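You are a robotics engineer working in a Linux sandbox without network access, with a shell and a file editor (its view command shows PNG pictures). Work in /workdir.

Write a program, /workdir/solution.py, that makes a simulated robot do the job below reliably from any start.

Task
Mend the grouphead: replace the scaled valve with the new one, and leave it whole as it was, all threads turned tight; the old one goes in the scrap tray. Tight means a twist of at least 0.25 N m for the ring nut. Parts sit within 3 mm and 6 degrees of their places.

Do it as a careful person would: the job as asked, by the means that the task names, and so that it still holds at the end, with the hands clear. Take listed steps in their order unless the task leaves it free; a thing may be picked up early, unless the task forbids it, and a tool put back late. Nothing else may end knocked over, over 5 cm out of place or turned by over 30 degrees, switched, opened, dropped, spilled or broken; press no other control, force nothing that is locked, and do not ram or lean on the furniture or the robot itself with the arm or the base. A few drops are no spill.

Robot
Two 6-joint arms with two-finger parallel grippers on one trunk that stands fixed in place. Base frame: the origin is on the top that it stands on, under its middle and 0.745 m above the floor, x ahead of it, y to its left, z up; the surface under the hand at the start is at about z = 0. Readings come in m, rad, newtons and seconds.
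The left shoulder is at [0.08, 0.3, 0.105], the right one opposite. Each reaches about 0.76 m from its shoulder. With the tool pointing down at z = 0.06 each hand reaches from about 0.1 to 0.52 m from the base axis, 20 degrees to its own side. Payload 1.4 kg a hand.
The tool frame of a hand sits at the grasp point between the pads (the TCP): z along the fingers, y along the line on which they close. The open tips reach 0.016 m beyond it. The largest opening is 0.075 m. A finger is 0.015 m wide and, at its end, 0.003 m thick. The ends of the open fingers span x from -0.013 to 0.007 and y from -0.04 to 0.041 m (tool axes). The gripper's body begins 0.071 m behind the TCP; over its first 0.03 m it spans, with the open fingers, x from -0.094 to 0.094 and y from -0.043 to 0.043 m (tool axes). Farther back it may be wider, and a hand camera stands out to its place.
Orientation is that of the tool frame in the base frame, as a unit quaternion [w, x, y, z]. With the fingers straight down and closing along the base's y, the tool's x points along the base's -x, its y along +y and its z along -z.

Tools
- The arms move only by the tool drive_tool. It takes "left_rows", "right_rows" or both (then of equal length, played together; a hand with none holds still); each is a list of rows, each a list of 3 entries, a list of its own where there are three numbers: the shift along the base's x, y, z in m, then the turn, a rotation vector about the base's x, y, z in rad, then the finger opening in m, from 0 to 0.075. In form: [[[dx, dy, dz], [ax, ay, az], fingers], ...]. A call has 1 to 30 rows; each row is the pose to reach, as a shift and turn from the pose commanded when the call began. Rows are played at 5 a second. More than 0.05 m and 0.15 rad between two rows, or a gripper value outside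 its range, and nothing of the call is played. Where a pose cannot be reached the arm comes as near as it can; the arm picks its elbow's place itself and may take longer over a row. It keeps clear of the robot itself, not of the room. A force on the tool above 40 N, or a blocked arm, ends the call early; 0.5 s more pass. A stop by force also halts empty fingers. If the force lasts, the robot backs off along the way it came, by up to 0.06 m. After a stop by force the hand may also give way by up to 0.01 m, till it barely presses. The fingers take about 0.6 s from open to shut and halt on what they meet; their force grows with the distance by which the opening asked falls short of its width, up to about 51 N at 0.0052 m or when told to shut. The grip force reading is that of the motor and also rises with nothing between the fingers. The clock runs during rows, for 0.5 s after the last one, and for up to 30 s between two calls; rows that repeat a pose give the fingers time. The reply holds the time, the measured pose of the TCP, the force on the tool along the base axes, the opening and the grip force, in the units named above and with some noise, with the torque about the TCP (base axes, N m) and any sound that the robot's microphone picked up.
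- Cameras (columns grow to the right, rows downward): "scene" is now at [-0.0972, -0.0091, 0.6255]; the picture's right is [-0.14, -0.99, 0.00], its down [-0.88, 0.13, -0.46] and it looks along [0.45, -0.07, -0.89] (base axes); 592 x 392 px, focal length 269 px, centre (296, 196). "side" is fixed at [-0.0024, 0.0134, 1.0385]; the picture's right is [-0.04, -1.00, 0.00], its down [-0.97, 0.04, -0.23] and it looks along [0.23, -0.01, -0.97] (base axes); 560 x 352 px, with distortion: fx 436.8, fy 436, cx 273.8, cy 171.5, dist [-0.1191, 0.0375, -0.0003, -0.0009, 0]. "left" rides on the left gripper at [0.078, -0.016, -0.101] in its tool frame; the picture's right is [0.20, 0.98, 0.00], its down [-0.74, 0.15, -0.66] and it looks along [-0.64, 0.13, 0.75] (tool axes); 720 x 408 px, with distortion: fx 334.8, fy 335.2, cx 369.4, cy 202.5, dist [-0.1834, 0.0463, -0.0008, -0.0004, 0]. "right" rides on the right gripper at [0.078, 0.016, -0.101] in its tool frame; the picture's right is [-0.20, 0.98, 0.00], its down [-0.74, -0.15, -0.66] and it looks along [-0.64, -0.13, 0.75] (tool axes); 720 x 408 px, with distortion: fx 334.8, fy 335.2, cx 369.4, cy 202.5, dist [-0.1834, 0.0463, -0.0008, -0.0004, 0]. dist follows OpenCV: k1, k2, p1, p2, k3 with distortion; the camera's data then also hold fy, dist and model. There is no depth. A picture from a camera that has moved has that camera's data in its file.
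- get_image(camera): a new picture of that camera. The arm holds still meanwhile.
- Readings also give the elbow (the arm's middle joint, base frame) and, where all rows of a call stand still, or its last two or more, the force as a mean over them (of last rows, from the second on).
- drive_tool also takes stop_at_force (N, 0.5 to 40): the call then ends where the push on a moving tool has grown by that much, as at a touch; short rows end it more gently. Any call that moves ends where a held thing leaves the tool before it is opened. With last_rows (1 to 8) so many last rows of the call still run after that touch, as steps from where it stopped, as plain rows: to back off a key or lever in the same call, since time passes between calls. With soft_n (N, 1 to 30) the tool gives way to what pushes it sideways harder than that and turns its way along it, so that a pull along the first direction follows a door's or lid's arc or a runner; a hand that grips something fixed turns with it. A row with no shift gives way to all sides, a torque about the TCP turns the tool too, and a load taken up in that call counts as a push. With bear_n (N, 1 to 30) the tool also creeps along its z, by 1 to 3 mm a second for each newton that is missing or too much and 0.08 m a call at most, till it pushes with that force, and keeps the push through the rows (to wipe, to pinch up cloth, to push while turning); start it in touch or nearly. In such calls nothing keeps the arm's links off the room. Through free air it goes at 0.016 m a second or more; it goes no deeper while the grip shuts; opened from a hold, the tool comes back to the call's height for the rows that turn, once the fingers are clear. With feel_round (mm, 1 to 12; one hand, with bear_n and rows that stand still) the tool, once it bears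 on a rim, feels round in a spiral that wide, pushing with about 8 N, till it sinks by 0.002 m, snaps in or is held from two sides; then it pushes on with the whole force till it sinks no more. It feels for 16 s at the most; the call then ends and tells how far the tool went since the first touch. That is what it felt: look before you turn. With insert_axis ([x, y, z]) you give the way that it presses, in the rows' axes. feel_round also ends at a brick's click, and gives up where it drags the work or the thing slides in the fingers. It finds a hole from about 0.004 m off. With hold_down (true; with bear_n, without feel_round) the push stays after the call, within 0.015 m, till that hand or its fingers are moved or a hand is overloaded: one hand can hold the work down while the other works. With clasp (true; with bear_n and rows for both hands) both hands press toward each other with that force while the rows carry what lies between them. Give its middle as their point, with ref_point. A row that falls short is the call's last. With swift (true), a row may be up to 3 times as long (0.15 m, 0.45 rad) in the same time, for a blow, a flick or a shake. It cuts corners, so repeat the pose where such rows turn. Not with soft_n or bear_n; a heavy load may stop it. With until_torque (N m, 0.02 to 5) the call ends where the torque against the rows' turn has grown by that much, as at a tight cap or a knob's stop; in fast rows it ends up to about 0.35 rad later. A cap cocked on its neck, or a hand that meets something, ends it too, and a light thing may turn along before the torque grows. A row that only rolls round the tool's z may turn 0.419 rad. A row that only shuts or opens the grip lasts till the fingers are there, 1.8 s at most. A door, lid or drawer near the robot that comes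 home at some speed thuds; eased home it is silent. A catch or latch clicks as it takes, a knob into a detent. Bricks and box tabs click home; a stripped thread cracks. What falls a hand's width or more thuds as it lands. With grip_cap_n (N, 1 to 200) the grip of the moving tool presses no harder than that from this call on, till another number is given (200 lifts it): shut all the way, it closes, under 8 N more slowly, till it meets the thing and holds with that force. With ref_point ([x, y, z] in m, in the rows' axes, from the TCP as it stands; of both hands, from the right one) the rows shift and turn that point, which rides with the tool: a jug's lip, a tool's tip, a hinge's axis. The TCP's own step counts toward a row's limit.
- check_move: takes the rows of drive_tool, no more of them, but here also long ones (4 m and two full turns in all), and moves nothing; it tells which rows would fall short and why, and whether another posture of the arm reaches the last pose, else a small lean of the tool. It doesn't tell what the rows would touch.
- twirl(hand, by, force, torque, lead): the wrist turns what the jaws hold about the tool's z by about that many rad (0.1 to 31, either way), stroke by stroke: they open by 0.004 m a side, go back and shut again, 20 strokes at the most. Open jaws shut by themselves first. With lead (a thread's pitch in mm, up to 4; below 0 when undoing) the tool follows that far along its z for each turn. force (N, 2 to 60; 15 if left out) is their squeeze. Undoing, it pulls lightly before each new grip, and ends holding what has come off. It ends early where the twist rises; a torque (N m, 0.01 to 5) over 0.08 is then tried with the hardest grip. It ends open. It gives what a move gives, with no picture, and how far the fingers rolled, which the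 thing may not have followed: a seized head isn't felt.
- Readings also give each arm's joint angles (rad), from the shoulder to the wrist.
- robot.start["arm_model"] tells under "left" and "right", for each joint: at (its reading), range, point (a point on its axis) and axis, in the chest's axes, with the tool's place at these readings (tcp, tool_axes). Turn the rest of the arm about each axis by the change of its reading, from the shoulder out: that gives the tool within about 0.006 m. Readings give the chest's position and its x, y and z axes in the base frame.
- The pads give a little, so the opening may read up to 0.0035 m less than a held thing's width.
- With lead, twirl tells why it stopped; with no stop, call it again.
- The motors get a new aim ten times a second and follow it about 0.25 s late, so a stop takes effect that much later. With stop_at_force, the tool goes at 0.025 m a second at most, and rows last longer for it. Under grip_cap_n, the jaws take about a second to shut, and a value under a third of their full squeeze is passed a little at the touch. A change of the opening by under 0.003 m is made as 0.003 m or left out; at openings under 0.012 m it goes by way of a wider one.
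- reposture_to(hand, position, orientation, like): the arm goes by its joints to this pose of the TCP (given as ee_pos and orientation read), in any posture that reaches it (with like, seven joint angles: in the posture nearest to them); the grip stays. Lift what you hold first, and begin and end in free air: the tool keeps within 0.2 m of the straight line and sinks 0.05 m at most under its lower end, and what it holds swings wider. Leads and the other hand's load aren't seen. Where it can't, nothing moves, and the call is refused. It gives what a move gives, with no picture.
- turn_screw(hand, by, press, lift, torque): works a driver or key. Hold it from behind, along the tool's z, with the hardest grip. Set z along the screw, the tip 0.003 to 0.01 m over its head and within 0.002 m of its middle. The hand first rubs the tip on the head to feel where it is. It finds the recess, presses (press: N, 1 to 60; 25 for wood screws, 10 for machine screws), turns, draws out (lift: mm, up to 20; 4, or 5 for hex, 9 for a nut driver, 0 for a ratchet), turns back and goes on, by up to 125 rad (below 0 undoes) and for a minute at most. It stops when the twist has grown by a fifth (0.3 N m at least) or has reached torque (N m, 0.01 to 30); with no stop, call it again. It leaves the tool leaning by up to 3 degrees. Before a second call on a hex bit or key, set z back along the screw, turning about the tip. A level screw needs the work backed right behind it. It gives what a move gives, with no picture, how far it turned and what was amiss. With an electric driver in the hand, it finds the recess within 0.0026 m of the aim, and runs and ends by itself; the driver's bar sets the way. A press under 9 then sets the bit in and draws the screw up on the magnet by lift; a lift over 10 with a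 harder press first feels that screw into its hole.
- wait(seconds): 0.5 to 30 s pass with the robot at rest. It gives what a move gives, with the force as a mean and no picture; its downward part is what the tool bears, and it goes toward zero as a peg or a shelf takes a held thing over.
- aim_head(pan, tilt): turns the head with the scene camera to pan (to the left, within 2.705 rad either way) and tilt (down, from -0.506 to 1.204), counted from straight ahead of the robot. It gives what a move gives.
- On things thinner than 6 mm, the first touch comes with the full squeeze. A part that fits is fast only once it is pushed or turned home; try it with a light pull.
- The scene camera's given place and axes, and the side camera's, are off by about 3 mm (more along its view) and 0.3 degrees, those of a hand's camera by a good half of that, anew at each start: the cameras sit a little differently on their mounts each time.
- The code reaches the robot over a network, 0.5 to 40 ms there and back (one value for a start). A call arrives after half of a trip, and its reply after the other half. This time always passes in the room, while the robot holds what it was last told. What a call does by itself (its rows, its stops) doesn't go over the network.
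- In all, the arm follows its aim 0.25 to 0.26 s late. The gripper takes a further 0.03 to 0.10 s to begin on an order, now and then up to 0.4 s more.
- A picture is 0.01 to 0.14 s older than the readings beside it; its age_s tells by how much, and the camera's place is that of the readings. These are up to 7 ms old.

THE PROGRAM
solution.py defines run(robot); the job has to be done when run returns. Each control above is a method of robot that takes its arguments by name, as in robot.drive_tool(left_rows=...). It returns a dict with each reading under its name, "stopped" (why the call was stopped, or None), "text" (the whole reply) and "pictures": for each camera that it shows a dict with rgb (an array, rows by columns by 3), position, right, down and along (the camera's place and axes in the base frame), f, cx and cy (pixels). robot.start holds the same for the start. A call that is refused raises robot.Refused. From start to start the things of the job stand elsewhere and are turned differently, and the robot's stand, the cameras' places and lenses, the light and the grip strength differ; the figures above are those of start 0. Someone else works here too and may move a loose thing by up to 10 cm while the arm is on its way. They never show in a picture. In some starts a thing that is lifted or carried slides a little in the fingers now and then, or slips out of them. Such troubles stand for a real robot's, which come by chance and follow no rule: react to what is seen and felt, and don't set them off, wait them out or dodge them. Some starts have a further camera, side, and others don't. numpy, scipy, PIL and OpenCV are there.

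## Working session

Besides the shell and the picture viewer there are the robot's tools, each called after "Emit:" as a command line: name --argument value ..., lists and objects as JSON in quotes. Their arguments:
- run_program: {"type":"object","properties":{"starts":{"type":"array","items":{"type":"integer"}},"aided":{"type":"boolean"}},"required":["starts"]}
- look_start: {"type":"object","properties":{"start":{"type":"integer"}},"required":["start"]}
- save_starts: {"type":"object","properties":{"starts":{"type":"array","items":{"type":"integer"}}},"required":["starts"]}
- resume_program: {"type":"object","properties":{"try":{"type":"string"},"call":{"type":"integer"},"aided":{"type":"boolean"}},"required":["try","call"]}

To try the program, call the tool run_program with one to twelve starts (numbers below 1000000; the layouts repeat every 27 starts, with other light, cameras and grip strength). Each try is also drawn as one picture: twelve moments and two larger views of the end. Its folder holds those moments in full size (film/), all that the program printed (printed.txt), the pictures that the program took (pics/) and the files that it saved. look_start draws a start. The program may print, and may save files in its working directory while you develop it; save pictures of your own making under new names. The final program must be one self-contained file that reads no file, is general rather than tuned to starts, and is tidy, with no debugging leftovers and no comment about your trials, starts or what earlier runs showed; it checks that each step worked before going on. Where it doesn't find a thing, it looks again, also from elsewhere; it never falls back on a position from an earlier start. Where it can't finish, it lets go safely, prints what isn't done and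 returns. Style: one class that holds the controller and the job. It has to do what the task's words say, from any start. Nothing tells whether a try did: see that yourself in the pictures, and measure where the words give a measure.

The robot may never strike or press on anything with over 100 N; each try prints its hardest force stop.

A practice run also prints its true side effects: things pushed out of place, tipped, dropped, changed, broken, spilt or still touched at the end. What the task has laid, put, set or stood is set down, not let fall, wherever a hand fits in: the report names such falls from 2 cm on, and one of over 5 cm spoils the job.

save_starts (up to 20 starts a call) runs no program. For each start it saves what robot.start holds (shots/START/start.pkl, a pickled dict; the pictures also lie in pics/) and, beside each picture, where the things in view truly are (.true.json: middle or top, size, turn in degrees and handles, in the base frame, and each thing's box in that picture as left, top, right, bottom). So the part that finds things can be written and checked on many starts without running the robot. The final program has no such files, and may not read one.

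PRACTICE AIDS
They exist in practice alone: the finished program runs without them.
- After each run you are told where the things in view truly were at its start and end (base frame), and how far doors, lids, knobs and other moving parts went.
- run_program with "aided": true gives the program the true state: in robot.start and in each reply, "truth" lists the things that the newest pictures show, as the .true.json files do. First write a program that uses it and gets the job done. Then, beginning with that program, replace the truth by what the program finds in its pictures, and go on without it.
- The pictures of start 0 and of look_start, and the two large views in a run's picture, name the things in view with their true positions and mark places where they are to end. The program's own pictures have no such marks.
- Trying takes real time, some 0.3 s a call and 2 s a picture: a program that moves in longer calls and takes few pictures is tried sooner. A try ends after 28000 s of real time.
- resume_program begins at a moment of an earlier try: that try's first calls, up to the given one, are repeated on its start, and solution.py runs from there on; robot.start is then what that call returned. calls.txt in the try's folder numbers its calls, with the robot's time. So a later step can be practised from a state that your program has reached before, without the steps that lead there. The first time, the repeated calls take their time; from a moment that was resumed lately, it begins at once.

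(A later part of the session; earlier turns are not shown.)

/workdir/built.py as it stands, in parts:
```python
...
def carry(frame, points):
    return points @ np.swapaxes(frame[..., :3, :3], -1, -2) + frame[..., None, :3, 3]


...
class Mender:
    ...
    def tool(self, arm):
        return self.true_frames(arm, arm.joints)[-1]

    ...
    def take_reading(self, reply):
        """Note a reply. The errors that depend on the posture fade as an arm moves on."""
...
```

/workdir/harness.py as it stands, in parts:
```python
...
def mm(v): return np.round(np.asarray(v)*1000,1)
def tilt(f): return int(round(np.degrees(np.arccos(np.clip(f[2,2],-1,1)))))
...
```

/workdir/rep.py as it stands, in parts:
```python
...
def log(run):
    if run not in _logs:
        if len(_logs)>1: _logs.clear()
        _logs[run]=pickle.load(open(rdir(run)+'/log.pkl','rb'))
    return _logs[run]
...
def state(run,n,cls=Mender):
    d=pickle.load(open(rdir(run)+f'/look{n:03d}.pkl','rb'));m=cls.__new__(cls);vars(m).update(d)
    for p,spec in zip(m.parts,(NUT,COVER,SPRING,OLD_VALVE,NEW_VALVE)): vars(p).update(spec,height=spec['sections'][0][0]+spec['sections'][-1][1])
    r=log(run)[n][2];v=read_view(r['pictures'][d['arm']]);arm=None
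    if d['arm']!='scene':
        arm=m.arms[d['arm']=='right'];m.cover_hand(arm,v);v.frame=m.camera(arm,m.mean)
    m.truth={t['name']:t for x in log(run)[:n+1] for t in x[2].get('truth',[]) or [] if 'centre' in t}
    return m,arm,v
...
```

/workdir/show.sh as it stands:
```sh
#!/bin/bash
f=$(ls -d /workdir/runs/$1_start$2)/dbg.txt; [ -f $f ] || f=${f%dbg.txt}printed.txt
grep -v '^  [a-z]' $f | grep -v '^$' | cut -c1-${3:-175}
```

```bash
cd /workdir; ./show.sh 022 51 | sed -n '/put_in new valve/,$p' | head -50; cat lib.py | head -40; cat build.py
```

```text
== step 159 put_in new valve
 plan new valve none 7.7s
 plan new valve: left cost 0.86 lean 5 pitch 5 gape 0.044 inhand [ 5.2  0.  57.8] 1.9s
 plan new valve none 15.0s
 plan new valve: right cost 4.50 lean 57 pitch 42 gape 0.044 inhand [45.2  0.  42.2] 47.9s
 plan new valve: right cost 7.04 lean 100 pitch 0 gape 0.044 inhand [49.7  0.   3.7] 6.7s
 confirm 161 new valve 81/104 moved [-0.5 -0.  -0. ] before err [ 1.2 -1.  -0.2] tilt 100/99 after err [ 0.7 -1.  -0.2] tilt 99/99
   !! 173 drive_tool ['stopped in row 3 (right hand): the held thing left the tool; the commanded pose is now the measured one']
Mishap: the new valve slipped out of the fingers
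 near 181 new valve [392. -74.  25.] merit 1.38 [394.9 -69.8  21.7] err [ 1.5 -0.7  0.7] tilt 99/99 27s
 plan new valve none 5.8s
 plan new valve: left cost 0.86 lean 5 pitch 5 gape 0.044 inhand [ 5.2  0.  57.8] 1.9s
 plan new valve none 7.8s
 plan new valve: right cost 4.50 lean 57 pitch 42 gape 0.044 inhand [45.2  0.  42.2] 37.5s
 plan new valve: right cost 6.88 lean 100 pitch 1 gape 0.044 inhand [49.7  0.   3.7] 6.4s
 confirm 183 new valve 84/104 moved [-0.3 -0.5 -0.2] before err [ 1.5 -0.7  0.7] tilt 99/99 after err [ 1.1 -1.2  0.6] tilt 99/99
 held 190 new valve seen 0.71 foot [-2.4  1.8 -0.8] before err [ 1.4 -2.7 -0.1] tilt 99/98 after err [-0.9 -0.9 -0.3] tilt 98/98
 lower 193 new valve n=2 miss [-2.  -1.4 -0.6] F [-3.2, -1.2, 7.5]
 plan new valve: right cost 3.41 lean 57 pitch 42 gape 0.044 inhand [45.2  0.  42.2] 2.2s
 confirm 198 new valve 100/115 moved [ 1.5 -0.   0.1] before err [-4.  -0.4 -0. ] tilt 99/99 after err [-2.5 -0.5  0.1] tilt 99/99
Mishap: the fingers missed the new valve
 near 218 new valve [ 224. -224.   25.] merit 1.27 [ 235.4 -236.1    9. ] err [ 0.3 -0.2  0. ] tilt 98/99 23s
 plan new valve: right cost 3.30 lean 57 pitch 41 gape 0.044 inhand [45.2  0.  42.2] 1.7s
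 confirm 220 new valve 98/114 moved [-2.4 -0.6  0.2] before err [ 0.3 -0.2  0. ] tilt 98/99 after err [-2.1 -0.8  0.2] tilt 98/99
   !! 231 drive_tool ['stopped in row 3 (right hand): the held thing left the tool; the commanded pose is now the measured one']
Mishap: the new valve slipped out of the fingers
 near 240 new valve [ 224. -226.   25.] merit 1.32 [ 234.2 -235.9    8.5] err [ 0.   0.1 -0.5] tilt 98/99 21s
 plan new valve: right cost 3.40 lean 57 pitch 41 gape 0.044 inhand [45.2  0.  42.2] 1.9s
 confirm 242 new valve 97/114 moved [-2.  -0.8  0.2] before err [ 0.   0.1 -0.5] tilt 98/99 after err [-2.  -0.7 -0.3] tilt 98/99
   !! 253 drive_tool ['stopped in row 3 (right hand): the held thing left the tool; the commanded pose is now the measured one']
Mishap: the new valve slipped out of the fingers
== step 253 withdraw
Not done: fit the new valve; fit the valve spring; fit the valve cover; fit the ring nut; tighten the ring nut
import glob,pickle,json
_src=''.join(open(f).read() for f in sorted(glob.glob('/workdir/src/*.py')));import linecache;linecache.cache['built']=(len(_src),None,_src.splitlines(True),'built');exec(compile(_src,'built','exec'))
np.set_printoptions(precision=4,suppress=True,linewidth=200)
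def start(n): return pickle.load(open(f'/workdir/shots/{n}/start.pkl','rb'))
def truth(n): return {t['name']:t for f in glob.glob(f'/workdir/shots/{n}/pics/*.true.json') for t in json.load(open(f))['things'] if 'centre' in t}
def bgr(view,sc=2,g=0.75): return cv2.resize((255*(view.rgb[...,::-1]/255.)**g).astype(np.uint8),None,fx=sc,fy=sc,interpolation=cv2.INTER_CUBIC)
def dots(im,px,sc=2,col=(0,255,0)):
    for p in px:
        x,y=np.round((p+.5)*sc-.5).astype(int)
        if 0<=y<im.shape[0]-1 and 0<=x<im.shape[1]-1: im[y:y+2,x:x+2]=col
    return im
def tile(ims,cols,out):
    H=max(i.shape[0] for i in ims);W=max(i.shape[1] for i in ims);M=np.zeros(((len(ims)+cols-1)//cols*H,cols*W,3),np.uint8)
    for k,i in enumerate(ims): M[k//cols*H:k//cols*H+i.shape[0],k%cols*W:k%cols*W+i.shape[1]]=i
    cv2.imwrite(out,M)
def label(im,t): cv2.putText(im,str(t),(4,15),0,0.5,(0,255,0),1);return im
import glob
open('/workdir/built.py','w').write(''.join(open(f).read() for f in sorted(glob.glob('/workdir/src/*.py'))))
```

```bash
cd /workdir; cat > t.py <<'E'
from rep import *
for run,n,k in (((22,51),198,9),((22,51),220,9),((22,52),187,9),((22,52),210,9)):
    m,arm,v=state(run,n);L=log(run)
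    print(run,n,'board',m.board[:3,3],np.degrees(np.arctan2(m.board[1,0],m.board[0,0])))
    for i in range(n+1,n+k+1):
        r=L[i][2]
        if 'right_ee_pos' not in r: continue
        m.take_reading(r);T=m.tool(arm)
        b=carry(T,HAND_BALLS[:,:3]);g=b[:,2]-HAND_BALLS[:,3]
        print(i,mm(T[:3,3]),'pitch',180-tilt(T),'F',r['right_ft_force'],'T',r['right_ft_torque'],'op',r['right_opening'],'low ball',mm(b[g.argmin()]),mm(g.min()))
E
python t.py
```

```text
(22, 51) 198 board [ 0.2976  0.075  -0.    ] -0.08600226565998895
199 [ 267.4 -256.8   39.5] pitch 43 F [-3.1, 0.9, -0.2] T [0.01, 0.04, -0.02] op 0.0437 low ball [ 324.8 -363.8   50.4] 26.4
200 [ 267.5 -256.7   25.6] pitch 42 F [2.0, -0.4, 9.4] T [-0.73, -0.42, 0.18] op 0.0437 low ball [ 325.1 -363.6   37.4] 13.4
201 [ 264.1 -258.3   24.7] pitch 42 F [-1.0, -1.9, 10.7] T [-0.92, -0.75, -0.09] op 0.0437 low ball [ 326.  -362.7   36.9] 12.9
202 [ 263.8 -258.1   24.5] pitch 42 F [-0.3, -2.8, 11.7] T [-0.81, -0.98, -0.42] op 0.0437 low ball [ 380.7 -290.9   36.7] 12.7
203 [ 263.9 -258.2   24.5] pitch 42 F [1.5, -3.0, 12.2] T [-0.94, -0.95, -0.13] op 0.0437 low ball [ 380.8 -291.    36.8] 12.8
204 [ 263.9 -258.    24.5] pitch 42 F [0.9, -4.0, 12.6] T [-0.87, -0.91, -0.29] op 0.0437 low ball [ 380.8 -290.9   36.8] 12.8
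205 [ 263.9 -258.    24.5] pitch 42 F [0.6, -4.6, 11.4] T [-0.88, -0.95, -0.28] op 0.0437 low ball [ 380.8 -290.9   36.8] 12.8
206 [ 263.9 -258.    24.5] pitch 42 F [0.6, -3.4, 11.8] T [-0.86, -0.97, -0.3] op 0.0437 low ball [ 380.8 -290.9   36.8] 12.8
207 [ 264.2 -258.6   26.4] pitch 42 F [0.0, -0.9, 2.0] T [-0.13, -0.12, 0.06] op 0.0437 low ball [ 381.  -291.6   38.8] 14.8
(22, 51) 220 board [ 0.2976  0.075  -0.    ] -0.08600226565998895
221 [ 257.6 -254.4   41.1] pitch 41 F [-0.2, 0.4, 1.7] T [-0.03, 0.07, 0.03] op 0.0448 low ball [ 323.9 -355.8   55. ] 31.0
222 [ 257.7 -254.1   23.6] pitch 42 F [-0.4, -1.0, 8.4] T [-0.62, -0.71, 0.1] op 0.0448 low ball [ 324.2 -355.4   37.4] 13.4
223 [ 257.6 -254.6   23.6] pitch 42 F [-0.9, 1.6, 9.2] T [-0.78, -0.74, 0.11] op 0.0448 low ball [ 324.2 -355.9   36.9] 12.9
224 [ 257.6 -254.    23.8] pitch 42 F [-2.0, -0.9, 10.0] T [-0.64, -0.91, -0.12] op 0.0448 low ball [ 375.7 -281.3   36.8] 12.8
225 [ 257.6 -254.    23.8] pitch 42 F [0.1, 0.4, 10.6] T [-0.85, -0.86, 0.1] op 0.0448 low ball [ 324.4 -355.2   36.8] 12.8
226 [ 257.6 -254.    23.8] pitch 42 F [-1.2, 0.0, 9.8] T [-0.83, -0.85, 0.01] op 0.0448 low ball [ 324.4 -355.2   36.8] 12.8
227 [ 257.6 -254.    23.8] pitch 42 F [-0.7, 0.4, 11.3] T [-0.77, -0.82, 0.04] op 0.0448 low ball [ 324.4 -355.2   36.8] 12.8
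228 [ 257.6 -254.    23.8] pitch 42 F [-1.3, 0.0, 10.8] T [-0.8, -0.85, 0.03] op 0.0448 low ball [ 324.5 -355.2   36.6] 12.6
229 [ 257.8 -253.9   25.5] pitch 42 F [-1.2, -0.4, 1.2] T [-0.07, -0.19, -0.08] op 0.0448 low ball [ 376.  -281.1   38.5] 14.5
(22, 52) 187 board [ 0.3029  0.0754 -0.    ] -0.2710480866494901
188 [ 266.7 -256.2   40.2] pitch 43 F [0.4, 0.0, 0.4] T [-0.04, 0.04, 0.03] op 0.0435 low ball [ 315.2 -367.5   51.7] 27.7
189 [ 266.  -256.5   27.4] pitch 43 F [-0.8, 0.3, 10.1] T [-0.93, -0.64, 0.11] op 0.0435 low ball [ 377.8 -304.    38.7] 14.7
190 [ 266.2 -256.3   28.3] pitch 43 F [0.2, -0.5, 12.5] T [-1.01, -0.84, 0.08] op 0.0435 low ball [ 378.2 -303.7   38. ] 14.0
191 [ 264.5 -257.    28.5] pitch 44 F [0.5, -3.4, 12.1] T [-0.99, -1.02, -0.29] op 0.0435 low ball [ 377.3 -302.6   37.8] 13.8
192 [ 264.5 -257.    28.5] pitch 44 F [2.0, -4.5, 13.2] T [-1.02, -1.03, -0.31] op 0.0435 low ball [ 377.2 -302.6   37.9] 13.9
193 [ 264.5 -257.    28.5] pitch 44 F [3.1, -4.2, 13.3] T [-0.98, -1.02, -0.34] op 0.0435 low ball [ 377.2 -302.6   37.9] 13.9
194 [ 264.5 -257.    28.5] pitch 44 F [1.7, -4.1, 12.8] T [-0.98, -1.06, -0.39] op 0.0435 low ball [ 377.2 -302.6   37.9] 13.9
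195 [ 264.5 -257.    28.5] pitch 44 F [2.5, -3.5, 12.9] T [-0.98, -1.05, -0.35] op 0.0435 low ball [ 377.2 -302.6   37.9] 13.9
196 [ 264.9 -257.    29.4] pitch 44 F [0.5, -1.1, 2.8] T [-0.23, -0.19, 0.13] op 0.0435 low ball [ 377.5 -303.    38.9] 14.9
(22, 52) 210 board [ 0.3029  0.0754 -0.    ] -0.2710480866494901
211 [ 262.3 -254.9   40.5] pitch 35 F [-0.1, -0.1, 0.9] T [-0.03, 0.05, -0.03] op 0.0439 low ball [ 372.2 -300.2   67.8] 43.8
212 [ 265.5 -255.1   41.1] pitch 34 F [2.7, -0.1, -0.9] T [-0.01, -0.01, 0.05] op 0.0439 low ball [ 310.3 -364.8   70.3] 46.3
213 [ 264. -254.   19.] pitch 35 F [-0.2, -0.8, 6.1] T [-0.22, 0.02, 0.11] op 0.0439 low ball [ 373.8 -299.4   46.4] 22.4
214 [ 263.6 -254.    19.1] pitch 35 F [-0.7, -1.3, 4.7] T [-0.19, 0.0, 0.04] op 0.0439 low ball [ 311.  -363.2   45.9] 21.9
215 [ 263.7 -254.1   18.9] pitch 35 F [1.7, -1.3, 5.8] T [-0.16, 0.01, 0.07] op 0.0439 low ball [ 373.8 -299.2   46. ] 22.0
216 [ 263.6 -254.3   19. ] pitch 35 F [1.8, -1.4, 6.5] T [-0.15, 0.07, 0.05] op 0.0439 low ball [ 311.2 -363.3   45.9] 21.9
217 [ 263.6 -254.3   19. ] pitch 35 F [2.0, -1.5, 6.7] T [-0.14, 0.05, 0.02] op 0.0439 low ball [ 311.2 -363.3   45.9] 21.9
218 [ 263.5 -254.2   19. ] pitch 35 F [2.6, -1.7, 6.7] T [-0.18, 0.08, 0.1] op 0.0439 low ball [ 311.2 -363.2   45.7] 21.7
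219 [ 263.8 -254.3   18.7] pitch 35 F [1.5, -2.0, 6.2] T [-0.05, 0.03, 0.07] op 0.0439 low ball [ 374.  -299.5   45.1] 21.1
```

```bash
cd /workdir; ls runs/022_start51 | head -20 | tr '\n' ' '; ls runs/022_start51/film
```

```text
calls.txt dbg.txt film film.png log.pkl look005.pkl look007.pkl look010.pkl look012.pkl look014.pkl look015.pkl look017.pkl look019.pkl look023.pkl look026.pkl look035.pkl look044.pkl look053.pkl look062.pkl look073.pkl 00_0s.png
01_26s.png
02_41s.png
03_68s.png
04_100s.png
05_135s.png
06_166s.png
07_211s.png
08_265s.png
09_353s.png
10_436s.png
11_508s.png
```

```bash
cd /workdir; for s in 53 47; do echo "#### $s"; ./show.sh 022 $s | grep -B7 -A7 Mishap | cut -c1-150; done
```

```text
#### 53
 plan new valve: left cost 0.85 lean 10 pitch 10 gape 0.044 inhand [10.4  0.  57.1] 1.5s
 plan new valve none 7.6s
 plan new valve: left cost 4.12 lean 57 pitch 42 gape 0.044 inhand [45.2  0.  42.2] 16.4s
 plan new valve: right cost 6.94 lean 100 pitch 0 gape 0.044 inhand [49.7  0.   3.7] 3.4s
 confirm 164 new valve 81/103 moved [1.  0.4 0. ] before err [-0.3 -1.6  0.4] tilt 100/99 after err [ 0.7 -1.2  0.5] tilt 100/99
 held 172 new valve seen 0.70 foot [-0.9  0.4 -0.8] before err [4.7 1.  6.5] tilt 99/99 after err [3.8 1.4 6. ] tilt 99/99
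 lower 174 new valve n=1 miss [0.2 0.7 6.9] F [0.8, 4.0, 3.6]
Mishap: the new valve does not go down
 plan new valve: left cost 0.87 lean 10 pitch 10 gape 0.044 inhand [10.4  0.  57.1] 2.8s
 plan new valve: right cost 4.08 lean 64 pitch 35 gape 0.044 inhand [-47.4  -0.   35.7] 31.7s
 held 178 new valve seen 0.69 foot [-0.2  0.2 -0.5] before err [3.5 3.2 5.2] tilt 99/99 after err [3.3 3.4 4.8] tilt 99/99
 lower 181 new valve n=2 miss [0.1 1.  4.9] F [-0.8, -2.5, 4.4]
 plan new valve: left cost 3.61 lean 57 pitch 42 gape 0.044 inhand [45.2  0.  42.2] 6.9s
 confirm 189 new valve 93/115 moved [-1.3 -3.   0.1] before err [ 2.1  3.  -0. ] tilt 99/99 after err [ 0.7 -0.   0. ] tilt 98/99
 held 203 new valve seen 0.86 foot [-0.2  0.9 -0.7] before err [ 2.4 -3.7  0.6] tilt 1/0 after err [ 2.4 -2.8 -0.1] tilt 1/0
--
 lower 274 valve cover n=6 miss [ 1.1 -1.9 21.3] F [2.1, -3.3, 3.2]
 lower 280 valve cover n=4 miss [ 0.6 -1.   0.8] F [1.8, -1.5, 7.4]
 on_stack 285 valve cover views 1 merit 0.89 [ 1.2 -0.   2.1] err [0.7 0.2 2.1] tilt 1/0
== step 285 put_in ring nut
 plan ring nut: left cost 0.55 lean 5 pitch 5 gape 0.075 inhand [ 1.8  0.  19.9] 0.4s
 confirm 288 ring nut 119/137 moved [ 1.8 -0.1 -0.1] before err [-1.  -0.  -0.5] tilt 0/0 after err [ 0.8 -0.1 -0.6] tilt 1/0
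   !! 295 drive_tool ['stopped in row 6 (left hand): the held thing left the tool; the commanded pose is now the measured one']
Mishap: the ring nut slipped out of the fingers
 near 303 ring nut [276. 150.  25.] merit 1.25 [289.3 154.7  20.9] err [ 1.1 -0.1 -1.1] tilt 1/0 18s
 plan ring nut: left cost 0.62 lean 5 pitch 5 gape 0.075 inhand [ 1.8 -0.  19.9] 0.3s
 confirm 305 ring nut 117/137 moved [-0.  -0.4  0. ] before err [ 1.1 -0.1 -1.1] tilt 1/0 after err [ 1.1 -0.5 -1.1] tilt 1/0
 held 313 ring nut seen 0.83 foot [-0.1  0.5  0.7] before err [ 1.1 -0.7 -0.4] tilt 1/1 after err [ 1.  -0.1  0.3] tilt 1/1
 lower 320 ring nut n=6 miss [ 1.  -1.2 -0.1] F [4.8, -4.3, 5.7]
 on_stack 325 ring nut views 1 merit 0.85 [0.4 0.2 0.4] err [0.4 0.7 0.3] tilt 0/0
== step 325 screw_down
#### 47
 plan valve cover: left cost 0.30 lean 10 pitch 10 gape 0.061 inhand [ 7.   0.  38.4] 0.3s
 confirm 243 valve cover 130/159 moved [1.2 0.1 0.4] before err [ 0.1  0.7 -0. ] tilt 0/0 after err [1.4 0.8 0.4] tilt 1/0
 held 254 valve cover seen 0.72 foot [ 0.2  0.2 -0.8] before err [1.5 0.4 1.9] tilt 1/0 after err [1.3 0.8 1.1] tilt 0/0
 lower 259 valve cover n=3 miss [-0.2  0.4 32.7] F [-1.0, 0.9, 5.1]
 lower 262 valve cover n=1 miss [-0.  -0.4 32.2] F [0.3, 0.2, 3.1]
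 lower 265 valve cover n=1 miss [ 0.1 -0.9 32.2] F [2.6, -3.2, 8.5]
 lower 268 valve cover n=1 miss [ 0.1 -0.1 31.9] F [-5.2, 3.7, -0.5]
Mishap: the valve cover does not go down
 held 272 valve cover seen 0.71 foot [-0.1  0.2  0.3] before err [0.8 0.8 1.3] tilt 1/1 after err [0.6 0.9 1.5] tilt 1/1
 lower 281 valve cover n=3 miss [ 0.6 -0.9 33. ] F [3.1, -3.2, 4.4]
 lower 286 valve cover n=3 miss [ 0.1 -1.  12.7] F [-0.1, 0.5, 1.3]
 lower 290 valve cover n=2 miss [-0.7 -0.1  0.4] F [-0.8, -0.2, 2.1]
 on_stack 295 valve cover views 1 merit 1.13 [ 1.3 -0.3  2.3] err [1.8 1.2 2.2] tilt 3/0
== step 295 put_in ring nut
 plan ring nut: left cost 0.57 lean 10 pitch 10 gape 0.075 inhand [ 3.6  0.  19.7] 0.4s
```

```bash
cd /workdir; for s in 37 48; do echo "#### $s"; ./show.sh 022 $s | grep -B5 -A5 Mishap | cut -c1-150; done; echo; echo '### 50'; ./show.sh 022 50 | grep '== step'
```

```text
#### 37
 held 114 ring nut seen 0.94 foot [ 0.3 -0.1  1.4] before err [ 0.   0.4 -0.4] tilt 0/1 after err [0.3 0.4 1. ] tilt 1/1
 lower 118 ring nut n=2 miss [-1.4  0.5  1. ] F [-0.1, 0.9, 9.0]
== step 121 take_off valve cover
 plan valve cover: left cost 0.48 lean 15 pitch 15 gape 0.061 inhand [10.4 -0.  37.5] 0.7s
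   !! 132 drive_tool ['stopped in row 7 (left hand): the held thing left the tool; the commanded pose is now the measured one']
Mishap: the valve cover slipped out of the fingers
 near 140 valve cover [368. 200.  25.] merit 1.26 [381.1 211.3  36.9] err [-0.2  0.4  1.9] tilt 0/0 26s
== step 140 take_off valve spring
 plan valve spring: right cost 0.99 lean 15 pitch 15 gape 0.052 inhand [10.1  0.  36.6] 0.5s
 held 155 valve spring seen 0.87 foot [0.3 0.5 2.3] before err [-0.6  0.5 -1. ] tilt 1/1 after err [-0.4  0.8  1.3] tilt 0/1
 lower 157 valve spring n=1 miss [0.7 1.1 4.5] F [1.5, 3.7, 1.2]
--
 held 228 valve spring seen 0.53 foot [1.2 1.6 3.5] before err [ 0.3 -0.1 -2.3] tilt 0/1 after err [1.1 1.  1.1] tilt 2/1
 lower 236 valve spring n=1 miss [ 1.6  1.  45.8] F [2.0, 3.7, 2.3]
 lower 241 valve spring n=3 miss [ 0.8  0.7 27.7] F [0.8, 0.1, -0.9]
 lower 245 valve spring n=2 miss [ 1.4  1.4 20.2] F [-0.6, -0.2, 1.4]
 lower 252 valve spring n=5 miss [-0.1  1.5  3.7] F [0.6, 1.6, 2.1]
Mishap: the valve spring does not go down
 held 256 valve spring seen 0.47 foot [-0.9 -0.8 -0.2] before err [0.3 1.  0.7] tilt 0/3 after err [-0.3  0.5  0.5] tilt 2/3
 lower 262 valve spring n=5 miss [ 1.8  0.7 37.5] F [2.4, 3.1, 2.3]
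 lower 267 valve spring n=3 miss [ 0.9  1.  17.5] F [3.0, 4.6, 1.9]
 lower 275 valve spring n=6 miss [1.1 1.2 0.8] F [1.0, 2.2, 4.7]
 on_stack 280 valve spring views 1 merit 1.00 [0. 0. 0.] err [-1.7  0.4  0. ] tilt 0/0
== step 280 put_in valve cover
 plan valve cover: left cost 0.36 lean 15 pitch 16 gape 0.061 inhand [10.4 -0.  37.5] 0.3s
 confirm 284 valve cover 131/167 moved [-0.2 -0.   0.2] before err [-0.2  0.4  1.9] tilt 0/0 after err [-0.4  0.4  2. ] tilt 0/0
   !! 290 drive_tool ['stopped in row 5 (left hand): the held thing left the tool; the commanded pose is now the measured one']
Mishap: the valve cover slipped out of the fingers
 near 298 valve cover [ 358. -100.   25.] merit 0.28 [ 343.8 -107.7   34.4] err [ -35.5 -317.5   -0.6] tilt 102/0 37s
 near 303 valve cover [364. 202.  25.] merit 1.24 [379.  210.5  36.9] err [-0.3  0.6  1.9] tilt 0/0 51s
 plan valve cover: left cost 0.36 lean 15 pitch 16 gape 0.061 inhand [10.4 -0.  37.5] 0.2s
 confirm 306 valve cover 129/168 moved [-0.1  0.3  0. ] before err [-0.3  0.6  1.9] tilt 0/0 after err [-0.5  0.9  2. ] tilt 0/0
 held 314 valve cover seen 0.74 foot [ 0.4  0.  -0.2] before err [0.  0.7 2. ] tilt 0/1 after err [0.1 0.7 1.8] tilt 1/1
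#### 48
 plan new valve none 14.1s
 plan new valve: left cost 0.82 lean 5 pitch 5 gape 0.044 inhand [ 5.2 -0.  57.8] 2.1s
 plan new valve: left cost 4.40 lean 57 pitch 42 gape 0.044 inhand [-35.2   0.   35.6] 11.1s
 confirm 168 new valve 82/96 moved [ 0.  -0.9  0.5] before err [ 2.4 -0.7 -0.1] tilt 99/99 after err [ 2.5 -1.6  0.5] tilt 99/99
   !! 179 drive_tool ['stopped in row 6 (left hand): the held thing left the tool; the commanded pose is now the measured one']
Mishap: the new valve slipped out of the fingers
 near 188 new valve [ 364. -186.   25.] merit 1.37 [ 362.4 -189.4    8.6] err [ 0.9 -1.3 -0.4] tilt 99/99 20s
 plan new valve none 9.8s
 plan new valve: left cost 0.83 lean 5 pitch 5 gape 0.044 inhand [ 5.2 -0.  57.8] 1.0s
 plan new valve: left cost 4.47 lean 57 pitch 42 gape 0.044 inhand [-35.2   0.   35.6] 5.7s
 confirm 192 new valve 83/97 moved [ 1.  -1.1  1.2] before err [ 0.9 -1.3 -0.4] tilt 99/99 after err [ 1.9 -2.4  0.8] tilt 100/99
 held 206 new valve seen 0.03 foot [-0.8 -0.7 -1. ] before err [-15.5 -17.3 -10.9] tilt 1/76 after err [-15.9 -17.7 -11.9] tilt 2/76
 lower 209 new valve n=2 miss [ 0.8 -1.  -5.6] F [0.5, 1.4, 2.1]
 plan new valve: left cost 0.30 lean 5 pitch 5 gape 0.044 inhand [ 5.2 -0.  57.8] 0.5s
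 confirm 215 new valve 17/97 moved [-1.8  5.4  0.2] before err [-12.2 -14.   22. ] tilt 0/99 after 
Mishap: the new valve is no longer where it was
 near 222 new valve [276. 264.  25.] merit 1.48 [268.9 256.9  21.3] err [0.9 0.  0.3] tilt 97/99 26s
 plan new valve: left cost 3.37 lean 64 pitch 33 gape 0.044 inhand [-47.4  -0.   35.7] 3.5s
 confirm 225 new valve 88/103 moved [0.4 0.7 0.9] before err [0.9 0.  0.3] tilt 97/99 after err [1.2 0.7 1.2] tilt 98/99
 held 233 new valve seen 0.70 foot [0.7 1.  0.1] before err [ 1.1 -0.9  0.5] tilt 1/1 after err [ 1.4 -0.2  0.6] tilt 1/1
 lower 243 new valve n=7 miss [2.1 1.6 1.2] F [-2.7, -2.8, 3.8]
--
 on_stack 281 valve spring views 1 merit 1.00 [0. 0. 0.] err [1.3 0.3 0. ] tilt 0/0
== step 281 put_in valve cover
 plan valve cover: left cost 0.23 lean 5 pitch 5 gape 0.061 inhand [ 3.5 -0.  38.8] 0.6s
 confirm 284 valve cover 115/153 moved [ 1.3 -0.   0.4] before err [0.1 1.1 0. ] tilt 0/0 after err [1.4 1.  0.4] tilt 1/0
   !! 291 drive_tool ['stopped in row 5 (left hand): the held thing left the tool; the commanded pose is now the measured one']
Mishap: the valve cover slipped out of the fingers
 near 300 valve cover [276. 264.  25.] merit 0.29 [271.1 290.5  40.7] err [-144.9  -32.5    5.7] tilt 4/0 42s
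 near 304 valve cover [336. 242.  25.] merit 0.15 [347.8 207.3  24.1] err [ -68.2 -115.8  -10.9] tilt 96/0 59s
 near 308 valve cover [404. 320.  25.] merit 1.27 [415.9 323.2  36.9] err [-0.   0.1  1.9] tilt 1/0 45s
 plan valve cover: left cost 0.23 lean 5 pitch 5 gape 0.061 inhand [ 3.5  0.  38.8] 0.2s
 confirm 310 valve cover 113/151 moved [0.2 0.1 0.2] before err [-0.   0.1  1.9] tilt 1/0 after err [0.2 0.2 2.1] tilt 0/0

### 50
== step 0 survey
== step 19 unscrew
== step 204 take_off ring nut
== step 223 take_off valve cover
== step 245 take_off valve spring
== step 264 scrap scaled valve
== step 285 put_in new valve
== step 314 put_in valve spring
== step 342 put_in valve cover
== step 371 put_in ring nut
== step 408 screw_down
== step 487 withdraw
```

```bash
cd /workdir; cat > t.py <<'E'
from rep import *
for run,a,b,h,name in (((22,48),285,292,'left','valve cover'),((22,37),128,133,'left','valve cover'),((22,37),285,291,'left','valve cover'),((22,53),290,296,'left','ring nut'),((22,48),175,180,'left','new valve'),((22,51),170,174,'right','new valve')):
    L=log(run);print(run)
    for i in range(a,b+8):
        n,k,r=L[i]
        t=[x for x in r.get('truth',[]) or [] if x['name']==name and 'centre' in x]
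        if i<b and h+'_ee_pos' in r: print(' ',i,n,len(k.get(h+'_rows',[])),k.get('grip_cap_n',''),'t',r['clock'],mm(r[h+'_ee_pos']),'op',r[h+'_opening'],r[h+'_gripper_force'],r[h+'_ft_force'],t and t[0]['centre'],r.get('sound',''))
        elif t: print('   pic',i,t[0]['centre'],t[0]['tilt'])
E
python t.py
```

```text
(22, 48)
  285 drive_tool 3  t 547.9 [416.3 328.2  77.1] op 0.0629 0.0 [0.9, -0.6, 2.2] [0.415, 0.324, 0.035] 
  286 drive_tool 4  t 549.2 [415.7 328.2  52.3] op 0.0629 0.0 [-1.0, -0.5, 1.8] [0.415, 0.324, 0.035] 
  287 drive_tool 2  t 550.1 [416.3 327.7  49.3] op 0.0629 0.0 [-1.9, 0.4, 0.1] [0.415, 0.324, 0.035] 
  288 drive_tool 2  t 551.0 [416.8 327.3  52.4] op 0.0629 0.1 [4.2, 0.0, -0.4] [0.415, 0.324, 0.035] 
  289 drive_tool 2  t 552.0 [416.3 327.1  52. ] op 0.0629 0.0 [1.2, -0.4, 0.1] [0.415, 0.324, 0.035] 
  290 drive_tool 2 30 t 554.5 [415.5 326.9  52.3] op 0.0252 27.2 [-0.7, -0.7, 0.3] [0.415, 0.324, 0.035] 
  291 drive_tool 5  t 556.1 [416.2 327.4  93.3] op 0.0 25.4 [-2.1, -0.6, -1.6] [0.416, 0.324, 0.035] 
   pic 292 [0.416, 0.324, 0.035] 0
   pic 293 [0.416, 0.324, 0.035] 0
   pic 294 [0.416, 0.324, 0.035] 0
   pic 295 [0.416, 0.324, 0.035] 0
   pic 296 [0.416, 0.324, 0.035] 0
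   pic 297 [0.416, 0.324, 0.035] 0
   pic 298 [0.416, 0.324, 0.035] 0
   pic 299 [0.416, 0.324, 0.035] 0
(22, 37)
  128 drive_tool 2  t 241.9 [355.3  34.4 121.8] op 0.0612 0.0 [1.5, -1.0, 1.7] [0.35, 0.025, 0.108] 
  129 drive_tool 2 30 t 244.4 [355.3  34.5 121.8] op 0.0253 27.2 [-0.2, -1.2, -1.0] [0.35, 0.024, 0.108] 
  130 drive_tool 5  t 246.0 [354.6  35.9 165.3] op 0.0253 26.8 [-3.1, 3.0, -2.6] [0.349, 0.025, 0.151] 
  131 drive_tool 3  t 247.5 [387.1  63.8 179.8] op 0.0252 26.3 [3.0, -2.5, 2.2] [0.383, 0.052, 0.168] 
  132 drive_tool 7  t 249.9 [375.9 227.6  89.9] op 0.0 42.8 [1.9, -1.2, 0.7] [0.384, 0.209, 0.035] 
   pic 133 [0.384, 0.209, 0.035] 0
   pic 134 [0.384, 0.209, 0.035] 0
   pic 135 [0.384, 0.209, 0.035] 0
   pic 136 [0.384, 0.209, 0.035] 0
   pic 137 [0.384, 0.209, 0.035] 0
   pic 138 [0.384, 0.209, 0.035] 0
   pic 139 [0.384, 0.209, 0.035] 0
   pic 140 [0.384, 0.209, 0.035] 0
(22, 37)
  285 drive_tool 3  t 497.8 [384.9 213.5  74.1] op 0.0619 0.1 [-0.7, 1.0, 0.7] [0.384, 0.209, 0.035] 
  286 drive_tool 4  t 499.2 [384.5 213.9  50.3] op 0.0619 0.0 [-0.9, -0.3, 1.5] [0.384, 0.209, 0.035] 
  287 drive_tool 2  t 500.1 [384.5 213.2  48.2] op 0.0619 0.1 [-0.6, 0.7, 1.2] [0.384, 0.209, 0.035] 
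  288 drive_tool 2  t 501.1 [384.6 213.3  48.3] op 0.0619 0.0 [-1.9, 0.1, -0.4] [0.384, 0.209, 0.035] 
  289 drive_tool 2 30 t 503.6 [384.7 213.4  48.4] op 0.0252 27.2 [-0.6, 0.4, 0.5] [0.384, 0.21, 0.035] 
  290 drive_tool 5  t 506.0 [385.1 214.6  89.7] op 0.0 42.1 [-1.2, -0.4, -0.4] [0.382, 0.208, 0.035] 
   pic 291 [0.382, 0.208, 0.035] 0
   pic 292 [0.382, 0.208, 0.035] 0
   pic 293 [0.382, 0.208, 0.035] 0
   pic 294 [0.382, 0.208, 0.035] 0
   pic 295 [0.382, 0.208, 0.035] 0
   pic 296 [0.382, 0.208, 0.035] 0
   pic 297 [0.382, 0.208, 0.035] 0
   pic 298 [0.382, 0.208, 0.035] 0
(22, 53)
  290 drive_tool 4  t 531.4 [246.5 219.8  33.3] op 0.0749 0.1 [0.2, 1.0, 1.1] [0.246, 0.225, 0.022] 
  291 drive_tool 2  t 532.3 [247.4 220.2  31.8] op 0.0749 0.0 [-0.3, -0.2, 0.2] [0.246, 0.225, 0.022] 
  292 drive_tool 2  t 533.2 [247.4 220.4  32.1] op 0.0749 0.1 [0.1, -0.1, 0.4] [0.246, 0.225, 0.022] 
  293 drive_tool 2 40 t 535.1 [247.3 220.   32.1] op 0.0472 37.0 [-0.3, 0.3, -0.8] [0.246, 0.226, 0.022] 
  294 drive_tool 5  t 536.6 [247.9 220.6  71.8] op 0.0472 36.6 [0.4, 0.3, -3.0] [0.247, 0.225, 0.061] 
  295 drive_tool 9  t 538.8 [294.5  99.4 158.1] op 0.0168 0.0 [0.9, 0.9, -0.7] [0.29, 0.154, 0.022] 
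   pic 296 [0.29, 0.154, 0.022] 0
   pic 297 [0.29, 0.154, 0.022] 0
   pic 298 [0.29, 0.154, 0.022] 0
   pic 299 [0.29, 0.154, 0.022] 0
   pic 300 [0.29, 0.154, 0.022] 0
   pic 301 [0.29, 0.154, 0.022] 0
   pic 302 [0.29, 0.154, 0.022] 0
   pic 303 [0.29, 0.154, 0.022] 0
(22, 48)
  175 drive_tool 2  t 358.3 [ 353.3 -204.1   32. ] op 0.0439 0.1 [0.9, -2.8, 3.9] [0.38, -0.194, 0.009] 
  176 drive_tool 2  t 359.2 [ 353.  -204.1   31.7] op 0.0439 0.0 [-0.8, -1.9, 4.7] [0.38, -0.194, 0.009] 
  177 drive_tool 3  t 360.4 [ 353.2 -204.2   32.6] op 0.0439 0.0 [0.0, 0.3, -0.5] [0.38, -0.194, 0.009] 
  178 drive_tool 2 30 t 362.7 [ 353.4 -204.7   32.6] op 0.0075 46.1 [-0.2, 0.3, 0.2] [0.381, -0.195, 0.009] 
  179 drive_tool 6  t 365.2 [ 353.1 -203.1   68.2] op 0.0 43.0 [0.1, 0.2, -0.2] [0.361, -0.187, 0.009] 
   pic 180 [0.361, -0.187, 0.009] 99
   pic 181 [0.361, -0.187, 0.009] 99
   pic 182 [0.361, -0.187, 0.009] 99
   pic 183 [0.361, -0.187, 0.009] 99
   pic 184 [0.361, -0.187, 0.009] 99
   pic 185 [0.361, -0.187, 0.009] 99
   pic 186 [0.361, -0.187, 0.009] 99
   pic 187 [0.361, -0.187, 0.009] 99
(22, 51)
  170 drive_tool 2  t 342.9 [359.2 -32.1  37.2] op 0.0441 0.1 [1.2, 1.2, 6.7] [0.36, -0.067, 0.021] 
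  171 drive_tool 2  t 343.9 [359.6 -33.2  38.6] op 0.0441 0.0 [-1.6, -1.4, -0.1] [0.36, -0.067, 0.021] 
  172 drive_tool 2 30 t 346.0 [359.8 -33.1  38.6] op 0.0068 42.0 [-2.0, -2.0, 0.1] [0.362, -0.068, 0.021] 
  173 drive_tool 5  t 347.4 [360.  -33.2  61.6] op 0.0 0.1 [0.3, 0.0, -0.6] [0.396, -0.069, 0.021] 
   pic 174 [0.396, -0.069, 0.021] 99
   pic 175 [0.396, -0.069, 0.021] 99
   pic 176 [0.396, -0.069, 0.021] 99
   pic 177 [0.396, -0.069, 0.021] 99
   pic 178 [0.396, -0.069, 0.021] 99
   pic 179 [0.396, -0.069, 0.021] 99
   pic 180 [0.396, -0.069, 0.021] 99
   pic 181 [0.396, -0.069, 0.021] 99
```

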